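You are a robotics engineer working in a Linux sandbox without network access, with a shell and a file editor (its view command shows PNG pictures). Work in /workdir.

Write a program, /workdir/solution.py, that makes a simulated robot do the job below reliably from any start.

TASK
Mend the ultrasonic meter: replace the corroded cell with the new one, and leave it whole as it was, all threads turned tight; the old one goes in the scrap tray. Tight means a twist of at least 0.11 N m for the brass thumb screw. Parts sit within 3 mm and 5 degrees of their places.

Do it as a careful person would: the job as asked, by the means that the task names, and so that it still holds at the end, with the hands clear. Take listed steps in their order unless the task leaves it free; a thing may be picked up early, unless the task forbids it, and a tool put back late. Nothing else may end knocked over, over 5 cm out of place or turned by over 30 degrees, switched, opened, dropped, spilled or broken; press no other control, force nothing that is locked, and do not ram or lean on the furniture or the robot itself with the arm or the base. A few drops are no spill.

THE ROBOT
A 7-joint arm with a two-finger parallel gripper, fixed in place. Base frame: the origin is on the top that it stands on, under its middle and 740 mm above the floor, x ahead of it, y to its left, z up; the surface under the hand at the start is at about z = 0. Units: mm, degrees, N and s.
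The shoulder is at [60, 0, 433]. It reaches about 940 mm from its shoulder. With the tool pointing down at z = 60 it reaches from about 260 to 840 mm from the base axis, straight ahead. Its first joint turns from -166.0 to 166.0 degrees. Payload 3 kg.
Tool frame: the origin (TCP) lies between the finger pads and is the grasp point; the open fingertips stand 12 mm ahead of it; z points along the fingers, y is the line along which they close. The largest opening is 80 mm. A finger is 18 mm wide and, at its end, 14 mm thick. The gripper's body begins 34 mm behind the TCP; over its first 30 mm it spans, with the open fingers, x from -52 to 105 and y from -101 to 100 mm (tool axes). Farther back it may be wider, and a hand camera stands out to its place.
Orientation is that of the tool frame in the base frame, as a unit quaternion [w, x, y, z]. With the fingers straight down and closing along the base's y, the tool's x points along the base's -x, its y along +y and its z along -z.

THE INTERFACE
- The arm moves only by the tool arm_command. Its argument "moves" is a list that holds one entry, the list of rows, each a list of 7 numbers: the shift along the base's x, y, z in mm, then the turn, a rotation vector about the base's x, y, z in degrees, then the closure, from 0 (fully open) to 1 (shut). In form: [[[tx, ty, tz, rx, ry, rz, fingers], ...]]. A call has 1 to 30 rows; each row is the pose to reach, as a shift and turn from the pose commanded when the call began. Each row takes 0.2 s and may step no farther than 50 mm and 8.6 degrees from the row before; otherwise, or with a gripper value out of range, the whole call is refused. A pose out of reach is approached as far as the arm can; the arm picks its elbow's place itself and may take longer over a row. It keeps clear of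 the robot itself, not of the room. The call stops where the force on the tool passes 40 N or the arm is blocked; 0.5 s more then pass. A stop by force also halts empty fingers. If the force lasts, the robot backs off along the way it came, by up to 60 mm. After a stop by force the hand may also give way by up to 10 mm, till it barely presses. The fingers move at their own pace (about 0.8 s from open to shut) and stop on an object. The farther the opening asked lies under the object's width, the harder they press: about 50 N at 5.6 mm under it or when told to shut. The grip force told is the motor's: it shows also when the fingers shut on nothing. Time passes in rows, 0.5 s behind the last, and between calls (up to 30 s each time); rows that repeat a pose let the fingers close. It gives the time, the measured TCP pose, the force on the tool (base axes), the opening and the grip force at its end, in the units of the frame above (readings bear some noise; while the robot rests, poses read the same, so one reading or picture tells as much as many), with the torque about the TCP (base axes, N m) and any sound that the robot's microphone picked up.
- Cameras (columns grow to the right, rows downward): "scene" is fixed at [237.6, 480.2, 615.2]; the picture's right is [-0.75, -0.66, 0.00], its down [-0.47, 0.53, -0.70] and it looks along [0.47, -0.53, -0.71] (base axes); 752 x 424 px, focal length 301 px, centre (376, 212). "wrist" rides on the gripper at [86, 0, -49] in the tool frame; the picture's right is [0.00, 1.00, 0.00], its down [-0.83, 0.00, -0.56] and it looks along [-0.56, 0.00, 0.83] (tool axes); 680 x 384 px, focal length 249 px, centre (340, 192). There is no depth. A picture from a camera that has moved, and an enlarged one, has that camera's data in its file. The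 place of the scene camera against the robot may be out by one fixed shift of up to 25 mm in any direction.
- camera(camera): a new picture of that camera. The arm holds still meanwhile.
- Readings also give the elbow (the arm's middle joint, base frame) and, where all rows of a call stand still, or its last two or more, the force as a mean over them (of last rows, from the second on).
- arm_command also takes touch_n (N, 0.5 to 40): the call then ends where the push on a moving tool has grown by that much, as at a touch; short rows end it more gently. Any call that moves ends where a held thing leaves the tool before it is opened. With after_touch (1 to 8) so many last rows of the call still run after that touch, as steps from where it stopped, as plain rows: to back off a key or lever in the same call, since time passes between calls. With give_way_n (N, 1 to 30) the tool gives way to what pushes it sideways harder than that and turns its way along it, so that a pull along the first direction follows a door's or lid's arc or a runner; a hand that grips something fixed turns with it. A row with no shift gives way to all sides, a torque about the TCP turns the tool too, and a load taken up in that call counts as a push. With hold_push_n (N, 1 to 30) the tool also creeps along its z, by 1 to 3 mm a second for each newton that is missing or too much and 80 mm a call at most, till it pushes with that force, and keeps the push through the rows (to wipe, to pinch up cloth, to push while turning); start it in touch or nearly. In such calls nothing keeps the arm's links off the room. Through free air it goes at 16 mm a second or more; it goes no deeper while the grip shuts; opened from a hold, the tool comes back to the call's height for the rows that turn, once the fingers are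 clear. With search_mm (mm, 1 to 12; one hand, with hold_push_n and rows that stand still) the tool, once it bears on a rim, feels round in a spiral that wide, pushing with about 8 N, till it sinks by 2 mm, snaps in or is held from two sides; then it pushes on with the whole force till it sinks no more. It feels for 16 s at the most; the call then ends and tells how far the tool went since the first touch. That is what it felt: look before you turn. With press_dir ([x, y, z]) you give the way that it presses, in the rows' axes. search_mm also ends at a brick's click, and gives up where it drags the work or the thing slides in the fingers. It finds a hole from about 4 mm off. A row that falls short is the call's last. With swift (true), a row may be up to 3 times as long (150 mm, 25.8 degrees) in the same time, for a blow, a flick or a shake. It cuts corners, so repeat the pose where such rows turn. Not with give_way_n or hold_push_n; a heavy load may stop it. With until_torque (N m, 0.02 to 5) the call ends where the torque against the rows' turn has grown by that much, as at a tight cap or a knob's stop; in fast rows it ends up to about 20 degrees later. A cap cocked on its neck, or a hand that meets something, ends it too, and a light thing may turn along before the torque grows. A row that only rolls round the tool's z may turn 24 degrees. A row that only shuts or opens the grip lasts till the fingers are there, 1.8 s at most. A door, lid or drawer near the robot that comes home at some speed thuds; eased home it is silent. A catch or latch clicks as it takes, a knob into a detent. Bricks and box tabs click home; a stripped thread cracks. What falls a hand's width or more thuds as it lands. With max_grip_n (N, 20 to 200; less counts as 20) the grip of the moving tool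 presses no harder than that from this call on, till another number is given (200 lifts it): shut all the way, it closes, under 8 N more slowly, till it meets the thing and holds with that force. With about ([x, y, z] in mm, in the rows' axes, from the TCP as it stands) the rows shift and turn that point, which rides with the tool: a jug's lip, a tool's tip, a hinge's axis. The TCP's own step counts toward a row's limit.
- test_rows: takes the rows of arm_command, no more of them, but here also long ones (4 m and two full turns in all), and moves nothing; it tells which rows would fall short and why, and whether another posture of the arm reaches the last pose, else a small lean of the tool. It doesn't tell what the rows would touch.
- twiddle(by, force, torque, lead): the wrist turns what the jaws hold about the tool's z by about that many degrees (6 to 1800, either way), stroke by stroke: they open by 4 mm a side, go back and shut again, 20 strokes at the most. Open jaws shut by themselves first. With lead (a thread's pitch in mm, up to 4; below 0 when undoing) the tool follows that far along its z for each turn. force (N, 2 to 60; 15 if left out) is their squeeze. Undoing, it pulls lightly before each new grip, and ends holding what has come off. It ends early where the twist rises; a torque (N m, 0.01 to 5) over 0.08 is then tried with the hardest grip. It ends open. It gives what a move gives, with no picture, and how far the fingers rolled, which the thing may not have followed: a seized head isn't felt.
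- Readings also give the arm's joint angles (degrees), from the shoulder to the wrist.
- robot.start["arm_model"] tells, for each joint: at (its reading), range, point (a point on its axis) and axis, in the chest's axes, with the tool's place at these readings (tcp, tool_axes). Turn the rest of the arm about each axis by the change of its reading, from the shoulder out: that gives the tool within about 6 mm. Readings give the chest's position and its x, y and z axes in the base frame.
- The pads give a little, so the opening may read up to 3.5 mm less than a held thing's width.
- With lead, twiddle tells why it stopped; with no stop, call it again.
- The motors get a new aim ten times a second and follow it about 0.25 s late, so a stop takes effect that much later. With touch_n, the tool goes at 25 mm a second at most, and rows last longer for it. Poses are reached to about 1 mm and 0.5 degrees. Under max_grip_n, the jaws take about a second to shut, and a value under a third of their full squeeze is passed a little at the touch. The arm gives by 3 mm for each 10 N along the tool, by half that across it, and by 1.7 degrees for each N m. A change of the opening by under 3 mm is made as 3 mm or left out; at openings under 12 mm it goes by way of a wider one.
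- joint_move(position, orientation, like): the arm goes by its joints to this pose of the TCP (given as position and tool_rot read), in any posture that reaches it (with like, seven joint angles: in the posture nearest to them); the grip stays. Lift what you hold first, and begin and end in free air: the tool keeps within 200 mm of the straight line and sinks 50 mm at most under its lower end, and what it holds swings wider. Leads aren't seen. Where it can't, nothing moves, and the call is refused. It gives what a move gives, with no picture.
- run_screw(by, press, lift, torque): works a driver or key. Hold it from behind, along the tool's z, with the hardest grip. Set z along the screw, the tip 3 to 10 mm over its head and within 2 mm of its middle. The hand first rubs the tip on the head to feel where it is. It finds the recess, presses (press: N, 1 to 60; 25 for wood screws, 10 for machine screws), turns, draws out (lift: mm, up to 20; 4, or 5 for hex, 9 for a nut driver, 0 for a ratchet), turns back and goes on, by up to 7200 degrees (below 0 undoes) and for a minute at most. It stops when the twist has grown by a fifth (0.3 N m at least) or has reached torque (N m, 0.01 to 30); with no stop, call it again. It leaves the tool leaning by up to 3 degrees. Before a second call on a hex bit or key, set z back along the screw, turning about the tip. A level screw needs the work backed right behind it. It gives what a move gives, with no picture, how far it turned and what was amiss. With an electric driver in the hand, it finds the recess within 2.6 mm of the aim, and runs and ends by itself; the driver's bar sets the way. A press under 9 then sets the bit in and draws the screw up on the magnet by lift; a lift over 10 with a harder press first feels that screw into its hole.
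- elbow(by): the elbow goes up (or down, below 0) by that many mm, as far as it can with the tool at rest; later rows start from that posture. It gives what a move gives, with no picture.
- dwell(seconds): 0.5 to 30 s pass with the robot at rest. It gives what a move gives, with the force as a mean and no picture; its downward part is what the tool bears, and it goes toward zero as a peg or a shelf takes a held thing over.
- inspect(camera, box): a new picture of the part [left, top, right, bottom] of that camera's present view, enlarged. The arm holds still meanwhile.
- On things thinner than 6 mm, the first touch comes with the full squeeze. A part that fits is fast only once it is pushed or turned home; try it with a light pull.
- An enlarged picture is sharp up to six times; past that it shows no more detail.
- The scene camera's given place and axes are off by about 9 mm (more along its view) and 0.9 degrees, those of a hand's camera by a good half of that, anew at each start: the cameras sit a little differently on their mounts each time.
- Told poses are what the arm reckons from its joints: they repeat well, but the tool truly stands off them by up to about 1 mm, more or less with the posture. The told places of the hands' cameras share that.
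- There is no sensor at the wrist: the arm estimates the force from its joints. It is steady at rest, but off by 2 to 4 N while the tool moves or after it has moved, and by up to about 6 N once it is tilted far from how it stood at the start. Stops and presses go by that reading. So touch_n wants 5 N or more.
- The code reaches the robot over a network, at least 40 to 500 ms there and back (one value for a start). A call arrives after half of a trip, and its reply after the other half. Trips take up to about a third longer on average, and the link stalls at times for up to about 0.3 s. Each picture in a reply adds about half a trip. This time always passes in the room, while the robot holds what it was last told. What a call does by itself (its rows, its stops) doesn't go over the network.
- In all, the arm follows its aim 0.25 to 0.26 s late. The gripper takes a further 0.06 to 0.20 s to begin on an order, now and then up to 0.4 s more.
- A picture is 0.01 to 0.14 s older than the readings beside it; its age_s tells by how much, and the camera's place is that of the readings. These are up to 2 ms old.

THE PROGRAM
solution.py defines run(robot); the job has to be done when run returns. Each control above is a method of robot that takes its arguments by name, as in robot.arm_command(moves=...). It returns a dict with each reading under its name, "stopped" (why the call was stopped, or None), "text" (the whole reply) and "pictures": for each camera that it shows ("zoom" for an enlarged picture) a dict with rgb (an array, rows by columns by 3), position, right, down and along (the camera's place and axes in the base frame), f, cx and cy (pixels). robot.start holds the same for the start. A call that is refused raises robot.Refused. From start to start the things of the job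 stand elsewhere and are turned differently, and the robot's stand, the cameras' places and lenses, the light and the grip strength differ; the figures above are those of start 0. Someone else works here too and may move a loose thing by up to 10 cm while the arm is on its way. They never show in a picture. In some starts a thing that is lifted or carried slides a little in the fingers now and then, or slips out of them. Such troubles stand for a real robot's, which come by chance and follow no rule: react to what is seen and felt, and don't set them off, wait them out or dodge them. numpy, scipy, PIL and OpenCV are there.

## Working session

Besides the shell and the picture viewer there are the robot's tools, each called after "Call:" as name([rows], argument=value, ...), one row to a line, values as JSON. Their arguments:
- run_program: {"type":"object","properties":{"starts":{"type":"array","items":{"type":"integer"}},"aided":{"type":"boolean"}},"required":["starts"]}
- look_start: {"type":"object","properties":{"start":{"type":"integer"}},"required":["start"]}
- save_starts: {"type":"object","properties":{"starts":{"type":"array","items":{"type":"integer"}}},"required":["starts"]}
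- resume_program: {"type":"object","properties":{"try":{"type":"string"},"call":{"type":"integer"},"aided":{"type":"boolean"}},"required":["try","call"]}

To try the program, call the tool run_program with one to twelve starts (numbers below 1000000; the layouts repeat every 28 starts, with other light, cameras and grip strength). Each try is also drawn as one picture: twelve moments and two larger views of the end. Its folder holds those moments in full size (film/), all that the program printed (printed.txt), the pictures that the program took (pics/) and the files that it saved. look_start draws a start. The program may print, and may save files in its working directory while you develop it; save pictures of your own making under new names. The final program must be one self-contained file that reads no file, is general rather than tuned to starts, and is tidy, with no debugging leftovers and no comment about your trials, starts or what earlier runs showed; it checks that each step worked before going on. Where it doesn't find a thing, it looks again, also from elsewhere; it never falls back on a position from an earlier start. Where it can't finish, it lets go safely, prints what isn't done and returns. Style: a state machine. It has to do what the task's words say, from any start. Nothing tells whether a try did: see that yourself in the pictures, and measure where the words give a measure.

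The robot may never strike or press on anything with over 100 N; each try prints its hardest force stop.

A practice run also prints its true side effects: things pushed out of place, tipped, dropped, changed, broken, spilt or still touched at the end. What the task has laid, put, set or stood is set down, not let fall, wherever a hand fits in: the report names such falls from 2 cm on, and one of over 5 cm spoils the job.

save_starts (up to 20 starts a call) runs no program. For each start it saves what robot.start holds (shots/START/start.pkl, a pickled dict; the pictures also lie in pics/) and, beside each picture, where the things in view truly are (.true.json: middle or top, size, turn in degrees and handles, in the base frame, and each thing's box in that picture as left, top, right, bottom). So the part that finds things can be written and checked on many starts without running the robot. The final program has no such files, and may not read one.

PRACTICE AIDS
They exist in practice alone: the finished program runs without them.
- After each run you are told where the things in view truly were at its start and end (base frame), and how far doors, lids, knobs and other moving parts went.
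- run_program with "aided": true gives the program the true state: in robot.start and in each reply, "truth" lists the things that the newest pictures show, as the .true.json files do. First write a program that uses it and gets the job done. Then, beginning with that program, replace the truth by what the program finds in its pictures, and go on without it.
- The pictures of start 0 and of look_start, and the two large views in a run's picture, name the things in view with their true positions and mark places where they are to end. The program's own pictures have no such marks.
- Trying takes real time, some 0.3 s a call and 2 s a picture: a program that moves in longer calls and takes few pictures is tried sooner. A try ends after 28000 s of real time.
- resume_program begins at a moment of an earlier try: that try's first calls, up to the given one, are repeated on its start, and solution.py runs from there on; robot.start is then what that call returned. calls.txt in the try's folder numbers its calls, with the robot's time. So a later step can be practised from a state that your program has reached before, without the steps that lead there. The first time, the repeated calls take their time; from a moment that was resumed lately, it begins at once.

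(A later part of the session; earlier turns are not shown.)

Call:
run_program(starts=[3000,3001,3002,3003,3004,3005,3006,3007,3008,3009,3010,3011])

```text
start 3000: the program ran to its end; ended at 535 s after 231 calls; force stops 0; side effects: none; picture: runs/075_start3000/film.png
truly, at the start (base frame, mm): white battery cover middle [458.0, 235.0, 92.0], turned -135.0 degrees; new cell middle [250.0, 278.0, 9.0], turned 114.0 degrees; brass thumb screw middle [489.0, 266.0, 97.0], turned -135.0 degrees; brass thumb screw middle [427.0, 204.0, 97.0], turned -135.0 degrees; scrap tray top [707.0, 311.0, 4.0], turned 45.0 degrees; scrap tray middle [707.0, 311.0, 15.0], turned -135.0 degrees; leaflet middle [703.0, 11.0, 133.0], turned -139.0 degrees
truly, at the end (base frame, mm): white battery cover middle [459.0, 235.0, 92.0], turned -135.0 degrees; brass thumb screw middle [489.0, 266.0, 97.0], turned 17.0 degrees; brass thumb screw middle [427.0, 204.0, 97.0], turned 16.0 degrees; corroded cell middle [699.0, 319.0, 13.0], turned -135.0 degrees; scrap tray top [707.0, 311.0, 4.0], turned 45.0 degrees; scrap tray middle [707.0, 311.0, 15.0], turned -135.0 degrees; leaflet middle [703.0, 11.0, 133.0], turned -139.0 degrees

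start 3001: the program ran to its end; ended at 547 s after 272 calls; force stops 0; side effects: sv cell on the floor; picture: runs/075_start3001/film.png
truly, at the start (base frame, mm): white battery cover middle [440.0, 292.0, 92.0], turned 180.0 degrees; new cell middle [250.0, 325.0, 11.0], turned -118.0 degrees; brass thumb screw middle [484.0, 292.0, 97.0], turned -180.0 degrees; brass thumb screw middle [396.0, 292.0, 97.0], turned -180.0 degrees; scrap tray top [670.0, 170.0, 4.0], turned 0.0 degrees
truly, at the end (base frame, mm): white battery cover middle [440.0, 238.0, 98.0], turned 180.0 degrees; brass thumb screw middle [484.0, 237.0, 108.0], turned 14.0 degrees; brass thumb screw middle [396.0, 238.0, 108.0], turned 10.0 degrees; corroded cell middle [667.0, 171.0, 13.0], turned -180.0 degrees; scrap tray top [670.0, 170.0, 4.0], turned 0.0 degrees; leaflet middle [507.0, -43.0, 133.0], turned -177.0 degrees; scrap tray middle [670.0, 170.0, 15.0], turned -180.0 degrees
Stopped: the new cell was not found. Not done: the new cell is not in the meter; the cover is not on the meter; the thumb screws are not tight.

start 3002: the program ran to its end; ended at 524 s after 235 calls; force stops 0; side effects: none; picture: runs/075_start3002/film.png
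truly, at the start (base frame, mm): white battery cover middle [105.0, 588.0, 92.0], turned -135.0 degrees; new cell middle [3.0, 472.0, 13.0], turned 16.0 degrees; brass thumb screw middle [136.0, 619.0, 97.0], turned -135.0 degrees; brass thumb screw middle [74.0, 557.0, 97.0], turned -135.0 degrees; scrap tray top [354.0, 664.0, 4.0], turned 45.0 degrees; leaflet middle [409.0, 417.0, 133.0], turned -131.0 degrees
truly, at the end (base frame, mm): white battery cover middle [105.0, 589.0, 92.0], turned -135.0 degrees; brass thumb screw middle [136.0, 619.0, 97.0], turned 15.0 degrees; brass thumb screw middle [74.0, 557.0, 97.0], turned 12.0 degrees; corroded cell middle [353.0, 664.0, 13.0], turned -134.0 degrees; scrap tray top [354.0, 664.0, 4.0], turned 45.0 degrees; scrap tray middle [354.0, 664.0, 15.0], turned -135.0 degrees; leaflet middle [409.0, 417.0, 133.0], turned -131.0 degrees

start 3003: the program ran to its end; ended at 561 s after 247 calls; force stops 0; side effects: none; picture: runs/075_start3003/film.png
truly, at the start (base frame, mm): white battery cover middle [105.0, 588.0, 92.0], turned -135.0 degrees; new cell middle [110.0, 457.0, 9.0], turned -146.0 degrees; brass thumb screw middle [136.0, 619.0, 97.0], turned -135.0 degrees; brass thumb screw middle [74.0, 557.0, 97.0], turned -135.0 degrees; scrap tray top [354.0, 665.0, 4.0], turned 45.0 degrees; leaflet middle [231.0, 378.0, 133.0], turned -131.0 degrees
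truly, at the end (base frame, mm): white battery cover middle [105.0, 588.0, 92.0], turned -135.0 degrees; brass thumb screw middle [136.0, 619.0, 97.0], turned 21.0 degrees; brass thumb screw middle [74.0, 557.0, 97.0], turned 17.0 degrees; corroded cell middle [344.0, 651.0, 13.0], turned 136.0 degrees; scrap tray top [354.0, 665.0, 4.0], turned 45.0 degrees; leaflet middle [231.0, 378.0, 133.0], turned -131.0 degrees; scrap tray middle [354.0, 665.0, 15.0], turned -135.0 degrees

start 3004: the program ran to its end; ended at 539 s after 229 calls; force stops 0; side effects: none; picture: runs/075_start3004/film.png
truly, at the start (base frame, mm): white battery cover middle [518.0, -104.0, 92.0], turned 135.0 degrees; new cell middle [369.0, -46.0, 9.0], turned -173.0 degrees; brass thumb screw middle [549.0, -136.0, 97.0], turned 135.0 degrees; brass thumb screw middle [487.0, -73.0, 97.0], turned 135.0 degrees; scrap tray top [594.0, -353.0, 4.0], turned -45.0 degrees; leaflet middle [330.0, -374.0, 133.0], turned 127.0 degrees
truly, at the end (base frame, mm): white battery cover middle [518.0, -105.0, 92.0], turned 135.0 degrees; brass thumb screw middle [549.0, -136.0, 97.0], turned -73.0 degrees; brass thumb screw middle [487.0, -73.0, 97.0], turned -66.0 degrees; corroded cell middle [596.0, -353.0, 13.0], turned 135.0 degrees; scrap tray top [594.0, -353.0, 4.0], turned -45.0 degrees; scrap tray middle [594.0, -353.0, 15.0], turned 135.0 degrees; leaflet middle [330.0, -374.0, 133.0], turned 127.0 degrees

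start 3005: the program ran to its end; ended at 675 s after 242 calls; force stops 0; side effects: none; picture: runs/075_start3005/film.png
truly, at the start (base frame, mm): white battery cover middle [490.0, 292.0, 92.0], turned 180.0 degrees; new cell middle [310.0, 410.0, 9.0], turned -10.0 degrees; brass thumb screw middle [534.0, 292.0, 97.0], turned -180.0 degrees; brass thumb screw middle [446.0, 292.0, 97.0], turned -180.0 degrees; scrap tray top [720.0, 170.0, 4.0], turned 0.0 degrees; leaflet middle [448.0, -46.0, 133.0], turned -177.0 degrees; scrap tray middle [720.0, 170.0, 15.0], turned 180.0 degrees
truly, at the end (base frame, mm): white battery cover middle [490.0, 292.0, 92.0], turned -180.0 degrees; brass thumb screw middle [534.0, 292.0, 97.0], turned -25.0 degrees; brass thumb screw middle [446.0, 292.0, 97.0], turned -24.0 degrees; corroded cell middle [719.0, 167.0, 13.0], turned 178.0 degrees; scrap tray top [720.0, 170.0, 4.0], turned 0.0 degrees; scrap tray middle [720.0, 170.0, 15.0], turned 180.0 degrees; leaflet middle [448.0, -46.0, 133.0], turned -177.0 degrees

start 3006: the program ran to its end; ended at 576 s after 231 calls; force stops 0; side effects: none; picture: runs/075_start3006/film.png
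truly, at the start (base frame, mm): white battery cover middle [490.0, 342.0, 92.0], turned 180.0 degrees; new cell middle [331.0, 400.0, 9.0], turned -146.0 degrees; brass thumb screw middle [534.0, 342.0, 97.0], turned -180.0 degrees; brass thumb screw middle [446.0, 342.0, 97.0], turned -180.0 degrees; scrap tray top [720.0, 220.0, 4.0], turned 0.0 degrees
truly, at the end (base frame, mm): white battery cover middle [489.0, 341.0, 92.0], turned -180.0 degrees; brass thumb screw middle [534.0, 342.0, 97.0], turned -31.0 degrees; brass thumb screw middle [446.0, 342.0, 97.0], turned -27.0 degrees; corroded cell middle [720.0, 220.0, 13.0], turned -180.0 degrees; scrap tray top [720.0, 220.0, 4.0], turned 0.0 degrees; scrap tray middle [720.0, 220.0, 15.0], turned 180.0 degrees; leaflet middle [616.0, 12.0, 133.0], turned 177.0 degrees

start 3007: the program ran to its end; ended at 560 s after 230 calls; force stops 0; side effects: none; picture: runs/075_start3007/film.png
truly, at the start (base frame, mm): white battery cover middle [158.0, 490.0, 92.0], turned -90.0 degrees; new cell middle [184.0, 333.0, 12.0], turned -27.0 degrees; brass thumb screw middle [158.0, 534.0, 97.0], turned -90.0 degrees; brass thumb screw middle [158.0, 446.0, 97.0], turned -90.0 degrees; scrap tray top [280.0, 720.0, 4.0], turned 90.0 degrees; leaflet middle [475.0, 431.0, 133.0], turned -81.0 degrees
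truly, at the end (base frame, mm): white battery cover middle [158.0, 490.0, 92.0], turned -90.0 degrees; brass thumb screw middle [158.0, 534.0, 97.0], turned 56.0 degrees; brass thumb screw middle [158.0, 446.0, 97.0], turned 55.0 degrees; corroded cell middle [280.0, 718.0, 13.0], turned -90.0 degrees; scrap tray top [280.0, 720.0, 4.0], turned 90.0 degrees; leaflet middle [475.0, 431.0, 133.0], turned -81.0 degrees; scrap tray middle [280.0, 720.0, 15.0], turned -90.0 degrees

start 3008: the program ran to its end; ended at 544 s after 230 calls; force stops 0; side effects: none; picture: runs/075_start3008/film.png
truly, at the start (base frame, mm): white battery cover middle [588.0, -104.0, 92.0], turned 135.0 degrees; new cell middle [507.0, 23.0, 11.0], turned 6.0 degrees; brass thumb screw middle [619.0, -136.0, 97.0], turned 135.0 degrees; brass thumb screw middle [557.0, -73.0, 97.0], turned 135.0 degrees; scrap tray top [665.0, -353.0, 4.0], turned -45.0 degrees; leaflet middle [441.0, -408.0, 133.0], turned 128.0 degrees; scrap tray middle [665.0, -353.0, 15.0], turned 135.0 degrees
truly, at the end (base frame, mm): white battery cover middle [588.0, -104.0, 92.0], turned 135.0 degrees; brass thumb screw middle [619.0, -136.0, 97.0], turned -74.0 degrees; brass thumb screw middle [557.0, -73.0, 97.0], turned -73.0 degrees; corroded cell middle [664.0, -355.0, 13.0], turned 135.0 degrees; scrap tray top [665.0, -353.0, 4.0], turned -45.0 degrees; scrap tray middle [665.0, -353.0, 15.0], turned 135.0 degrees; leaflet middle [441.0, -408.0, 133.0], turned 128.0 degrees

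start 3009: the program ran to its end; ended at 533 s after 231 calls; force stops 0; side effects: none; picture: runs/075_start3009/film.png
truly, at the start (base frame, mm): white battery cover middle [458.0, 305.0, 92.0], turned -135.0 degrees; new cell middle [284.0, 197.0, 9.0], turned 94.0 degrees; brass thumb screw middle [489.0, 336.0, 97.0], turned -135.0 degrees; brass thumb screw middle [427.0, 274.0, 97.0], turned -135.0 degrees; scrap tray top [707.0, 382.0, 4.0], turned 45.0 degrees; leaflet middle [581.0, 24.0, 133.0], turned -127.0 degrees; scrap tray middle [707.0, 382.0, 15.0], turned -135.0 degrees
truly, at the end (base frame, mm): white battery cover middle [458.0, 305.0, 92.0], turned -135.0 degrees; brass thumb screw middle [489.0, 336.0, 97.0], turned 18.0 degrees; brass thumb screw middle [427.0, 274.0, 97.0], turned 17.0 degrees; corroded cell middle [706.0, 380.0, 13.0], turned -134.0 degrees; scrap tray top [708.0, 382.0, 4.0], turned 45.0 degrees; leaflet middle [581.0, 24.0, 133.0], turned -127.0 degrees; scrap tray middle [708.0, 382.0, 15.0], turned -135.0 degrees

start 3010: the program ran to its end; ended at 649 s after 230 calls; force stops 0; side effects: none; picture: runs/075_start3010/film.png
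truly, at the start (base frame, mm): white battery cover middle [158.0, 490.0, 92.0], turned -90.0 degrees; new cell middle [64.0, 401.0, 9.0], turned 21.0 degrees; brass thumb screw middle [158.0, 534.0, 97.0], turned -90.0 degrees; brass thumb screw middle [158.0, 446.0, 97.0], turned -90.0 degrees; scrap tray top [280.0, 720.0, 4.0], turned 90.0 degrees
truly, at the end (base frame, mm): white battery cover middle [158.0, 491.0, 92.0], turned -90.0 degrees; brass thumb screw middle [158.0, 534.0, 97.0], turned 60.0 degrees; brass thumb screw middle [158.0, 446.0, 97.0], turned 53.0 degrees; corroded cell middle [279.0, 718.0, 13.0], turned -91.0 degrees; scrap tray top [280.0, 720.0, 4.0], turned 90.0 degrees; scrap tray middle [280.0, 720.0, 15.0], turned -90.0 degrees; leaflet middle [493.0, 520.0, 133.0], turned -96.0 degrees

start 3011: the program ran to its end; ended at 528 s after 232 calls; force stops 0; side effects: none; picture: runs/075_start3011/film.png
truly, at the start (base frame, mm): white battery cover middle [211.0, 482.0, 92.0], turned -135.0 degrees; new cell middle [44.0, 313.0, 13.0], turned 43.0 degrees; brass thumb screw middle [242.0, 513.0, 97.0], turned -135.0 degrees; brass thumb screw middle [180.0, 451.0, 97.0], turned -135.0 degrees; scrap tray top [460.0, 559.0, 4.0], turned 45.0 degrees; leaflet middle [411.0, 208.0, 133.0], turned -136.0 degrees
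truly, at the end (base frame, mm): white battery cover middle [211.0, 482.0, 92.0], turned -135.0 degrees; brass thumb screw middle [242.0, 513.0, 97.0], turned 19.0 degrees; brass thumb screw middle [180.0, 451.0, 97.0], turned 15.0 degrees; corroded cell middle [460.0, 560.0, 13.0], turned -135.0 degrees; scrap tray top [460.0, 559.0, 4.0], turned 45.0 degrees; scrap tray middle [460.0, 559.0, 15.0], turned -135.0 degrees; leaflet middle [411.0, 208.0, 133.0], turned -136.0 degrees
```

```bash
cd /workdir && cat t24.py; ls runs/075_start3001/pics | grep png | tr '\n' ' '; echo; awk '$4!="arm_command" && $1>100' runs/075_start3001/calls.txt | tr '\n' ';'
```

```text
import sys,glob,cv2,numpy as np
# t24.py RUNDIR first last out
d,a,b,out=sys.argv[1],int(sys.argv[2]),int(sys.argv[3]),sys.argv[4]
ims=[]
for f in sorted(glob.glob('runs/'+d+'/pics/*.png')):
    n=int(f.split('/')[-1][:3])
    if a<=n<=b:
        im=cv2.resize(cv2.imread(f),(380,215),interpolation=cv2.INTER_AREA)
        cv2.putText(im,f.split('/')[-1],(4,16),0,.5,(0,255,255),2); ims.append(im)
while len(ims)%4: ims.append(np.zeros_like(ims[0]))
cv2.imwrite('pics/'+out,np.vstack([np.hstack(ims[i:i+4]) for i in range(0,len(ims),4)]))
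000_scene.png 000_wrist.png 003_wrist.png 006_wrist.png 008_wrist.png 011_wrist.png 013_wrist.png 016_zoom.png 019_zoom.png 023_zoom.png 025_zoom.png 028_zoom.png 106_zoom.png 113_zoom.png 116_zoom.png 119_zoom.png 125_zoom.png 136_wrist.png 141_zoom.png 148_wrist.png 154_zoom.png 157_wrist.png 160_zoom.png 170_wrist.png 172_wrist.png 174_wrist.png 177_wrist.png 179_wrist.png 181_wrist.png 185_zoom.png 187_wrist.png 189_wrist.png 191_wrist.png 194_wrist.png 196_wrist.png 198_wrist.png 200_wrist.png 204_wrist.png 206_wrist.png 208_wrist.png 211_zoom.png 213_wrist.png 215_wrist.png 218_wrist.png 220_wrist.png 223_zoom.png 225_wrist.png 227_wrist.png 230_wrist.png 233_zoom.png 235_wrist.png 237_wrist.png 240_wrist.png 242_wrist.png 244_wrist.png 246_wrist.png 248_wrist.png 252_wrist.png 254_wrist.png 256_wrist.png 259_zoom.png 261_wrist.png 263_wrist.png 265_wrist.png 268_wrist.png 270_zoom.png 272_wrist.png 275_wrist.png 277_wrist.png 280_zoom.png 283_wrist.png 285_wrist.png 287_wrist.png 289_wrist.png 291_wrist.png 293_wrist.png 295_wrist.png 299_wrist.png 301_wrist.png 303_wrist.png 305_wrist.png 307_wrist.png 309_wrist.png 312_wrist.png 314_wrist.png 
109 231.9 s camera;113 239.9 s inspect;119 249.5 s camera;125 258.5 s inspect;127 262.3 s camera;130 268.8 s inspect;139 282.2 s camera;141 285.1 s camera;143 289.3 s camera;145 293.9 s camera;147 296.4 s camera;149 301.3 s camera;152 311.5 s inspect;154 313.3 s camera;156 317.6 s camera;158 322.2 s camera;160 326.7 s camera;162 329.0 s camera;164 333.5 s camera;166 338.0 s camera;169 346.6 s camera;171 350.7 s camera;173 355.2 s camera;176 359.0 s inspect;178 360.9 s camera;180 362.3 s camera;182 366.7 s camera;184 371.1 s camera;187 378.9 s inspect;189 380.7 s camera;191 382.8 s camera;193 387.0 s camera;196 397.0 s inspect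;198 399.1 s camera;200 404.1 s camera;202 408.6 s camera;204 413.2 s camera;206 415.6 s camera;208 420.6 s camera;210 424.8 s camera;213 433.4 s camera;215 437.5 s camera;217 442.1 s camera;220 446.3 s inspect;222 448.4 s camera;224 450.6 s camera;226 454.9 s camera;228 459.6 s camera;230 461.8 s inspect;232 464.0 s camera;235 472.8 s camera;237 477.3 s camera;240 482.3 s inspect;242 484.1 s camera;244 486.6 s camera;246 491.1 s camera;248 496.1 s camera;250 499.0 s camera;252 504.1 s camera;254 508.4 s camera;257 517.2 s camera;259 521.3 s camera;261 525.8 s camera;263 530.2 s camera;265 534.8 s camera;267 539.6 s camera;269 542.5 s camera;271 545.3 s camera;
```

View /workdir/runs/075_start3001/film.png

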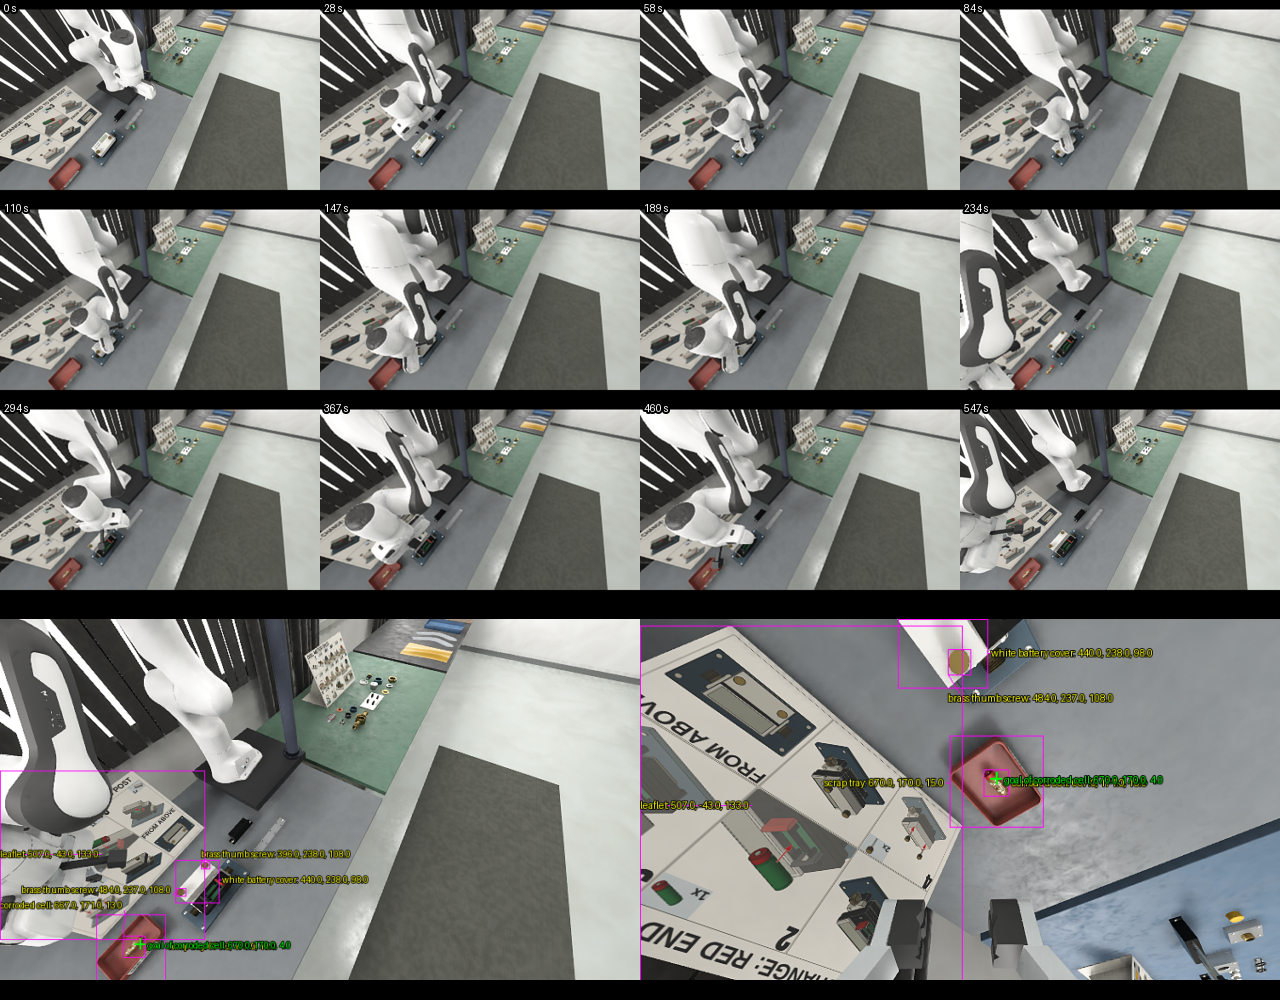

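```bash
cd /workdir && md5sum solution.py final.py && ls runs 2>/dev/null | tail -15; ls; cat t24.py; cat t23.py
```

```text
9003f7173d0baf211042792d5de38006  solution.py
4c75273ed4c7435b6eaec91134a4f61a  final.py
074_start2021
074_start2022
074_start2023
075_start3000
075_start3001
075_start3002
075_start3003
075_start3004
075_start3005
075_start3006
075_start3007
075_start3008
075_start3009
075_start3010
075_start3011
bak
base.py
build.sh
cal1.py
cal2.py
cal3.py
cal4.py
cal5.py
cal6.py
drops.sh
e0.npy
e_1.py
e_2.py
e_3.py
ed.py
ex1.py
final.py
geo.py
mont.py
pics
preset.py
preset2.py
runs
shots
show.sh
solution.py
src
start0
t1.py
t10.py
t11.py
t12.py
t13.py
t14.py
t15.py
t16.py
t17.py
t18.py
t19.py
t2.py
t20.py
t21.pkl
t21.py
t22.pkl
t22.py
t23.py
t24.py
t25.py
t26.py
t27.py
t28.py
t29.py
t3.py
t30.py
t31.pkl
t31.py
t32.py
t33.py
t34.py
t4.py
t5.py
t6.py
t7.py
t8.py
t9.py
tab.py
x_cell.py
x_coverdrop.py
x_drop.py
x_elbow.py
x_faults.py
x_notight.py
x_probe_full.py
x_side.py
x_side2.py
x_torque.py
x_wrist.py
import sys,glob,cv2,numpy as np
# t24.py RUNDIR first last out
d,a,b,out=sys.argv[1],int(sys.argv[2]),int(sys.argv[3]),sys.argv[4]
ims=[]
for f in sorted(glob.glob('runs/'+d+'/pics/*.png')):
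    n=int(f.split('/')[-1][:3])
    if a<=n<=b:
        im=cv2.resize(cv2.imread(f),(380,215),interpolation=cv2.INTER_AREA)
        cv2.putText(im,f.split('/')[-1],(4,16),0,.5,(0,255,255),2); ims.append(im)
while len(ims)%4: ims.append(np.zeros_like(ims[0]))
cv2.imwrite('pics/'+out,np.vstack([np.hstack(ims[i:i+4]) for i in range(0,len(ims),4)]))
import sys,glob,cv2,numpy as np
# t23.py RUN.. : the close picture of the holder taken before the cover goes back on
ims=[]
for d in sorted(sum((glob.glob('runs/%s_start*'%a) for a in sys.argv[1:]),[])):
    fs=sorted(glob.glob(d+'/pics/*.png'))
    last=max(i for i,f in enumerate(fs) if f.endswith('wrist.png'))
    im=cv2.resize(cv2.imread(fs[last-1]),(380,215),interpolation=cv2.INTER_AREA)
    cv2.putText(im,d.split('start')[1]+' '+fs[last-1].split('/')[-1],(4,16),0,.5,(0,255,255),2); ims.append(im)
while len(ims)%4: ims.append(np.zeros_like(ims[0]))
cv2.imwrite('pics/holder.png',np.vstack([np.hstack(ims[i:i+4]) for i in range(0,len(ims),4)]))
```

```bash
cd /workdir && python3 t24.py 075_start3001 110 175 x.png; python3 t23.py 075; cat runs/075_start3001/printed.txt; sed -n 105,175p runs/075_start3001/calls.txt | cut -c1-220
```

```text
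Stopped: the new cell was not found. Not done: the new cell is not in the meter; the cover is not on the meter; the thumb screws are not tight.
105 227.9 s arm_command
106 228.9 s arm_command
107 230.5 s arm_command
108 231.8 s arm_command
109 231.9 s camera
110 233.6 s arm_command
111 238.7 s arm_command
112 239.8 s arm_command
113 239.9 s inspect
114 241.3 s arm_command
115 243.7 s arm_command
116 244.8 s arm_command
117 246.4 s arm_command
118 249.5 s arm_command
119 249.5 s camera
120 251.6 s arm_command
121 254.3 s arm_command
122 255.8 s arm_command
123 257.2 s arm_command
124 258.4 s arm_command
125 258.5 s inspect
126 262.2 s arm_command
127 262.3 s camera
128 263.7 s arm_command
129 268.7 s arm_command
130 268.8 s inspect
131 270.1 s arm_command
132 272.4 s arm_command
133 273.6 s arm_command
134 275.2 s arm_command
135 277.9 s arm_command
136 279.0 s arm_command
137 280.6 s arm_command
138 282.1 s arm_command
139 282.2 s camera
140 285.0 s arm_command
141 285.1 s camera
142 289.3 s arm_command
143 289.3 s camera
144 293.9 s arm_command
145 293.9 s camera
146 296.3 s arm_command
147 296.4 s camera
148 301.2 s arm_command
149 301.3 s camera
150 309.8 s arm_command
151 311.4 s arm_command
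152 311.5 s inspect
153 313.2 s arm_command
154 313.3 s camera
155 317.6 s arm_command
156 317.6 s camera
157 322.1 s arm_command
158 322.2 s camera
159 326.6 s arm_command
160 326.7 s camera
161 328.9 s arm_command
162 329.0 s camera
163 333.4 s arm_command
164 333.5 s camera
165 337.9 s arm_command
166 338.0 s camera
167 343.1 s arm_command
168 346.5 s arm_command
169 346.6 s camera
170 350.6 s arm_command
171 350.7 s camera
172 355.2 s arm_command
173 355.2 s camera
174 356.9 s arm_command
175 358.9 s arm_command
```

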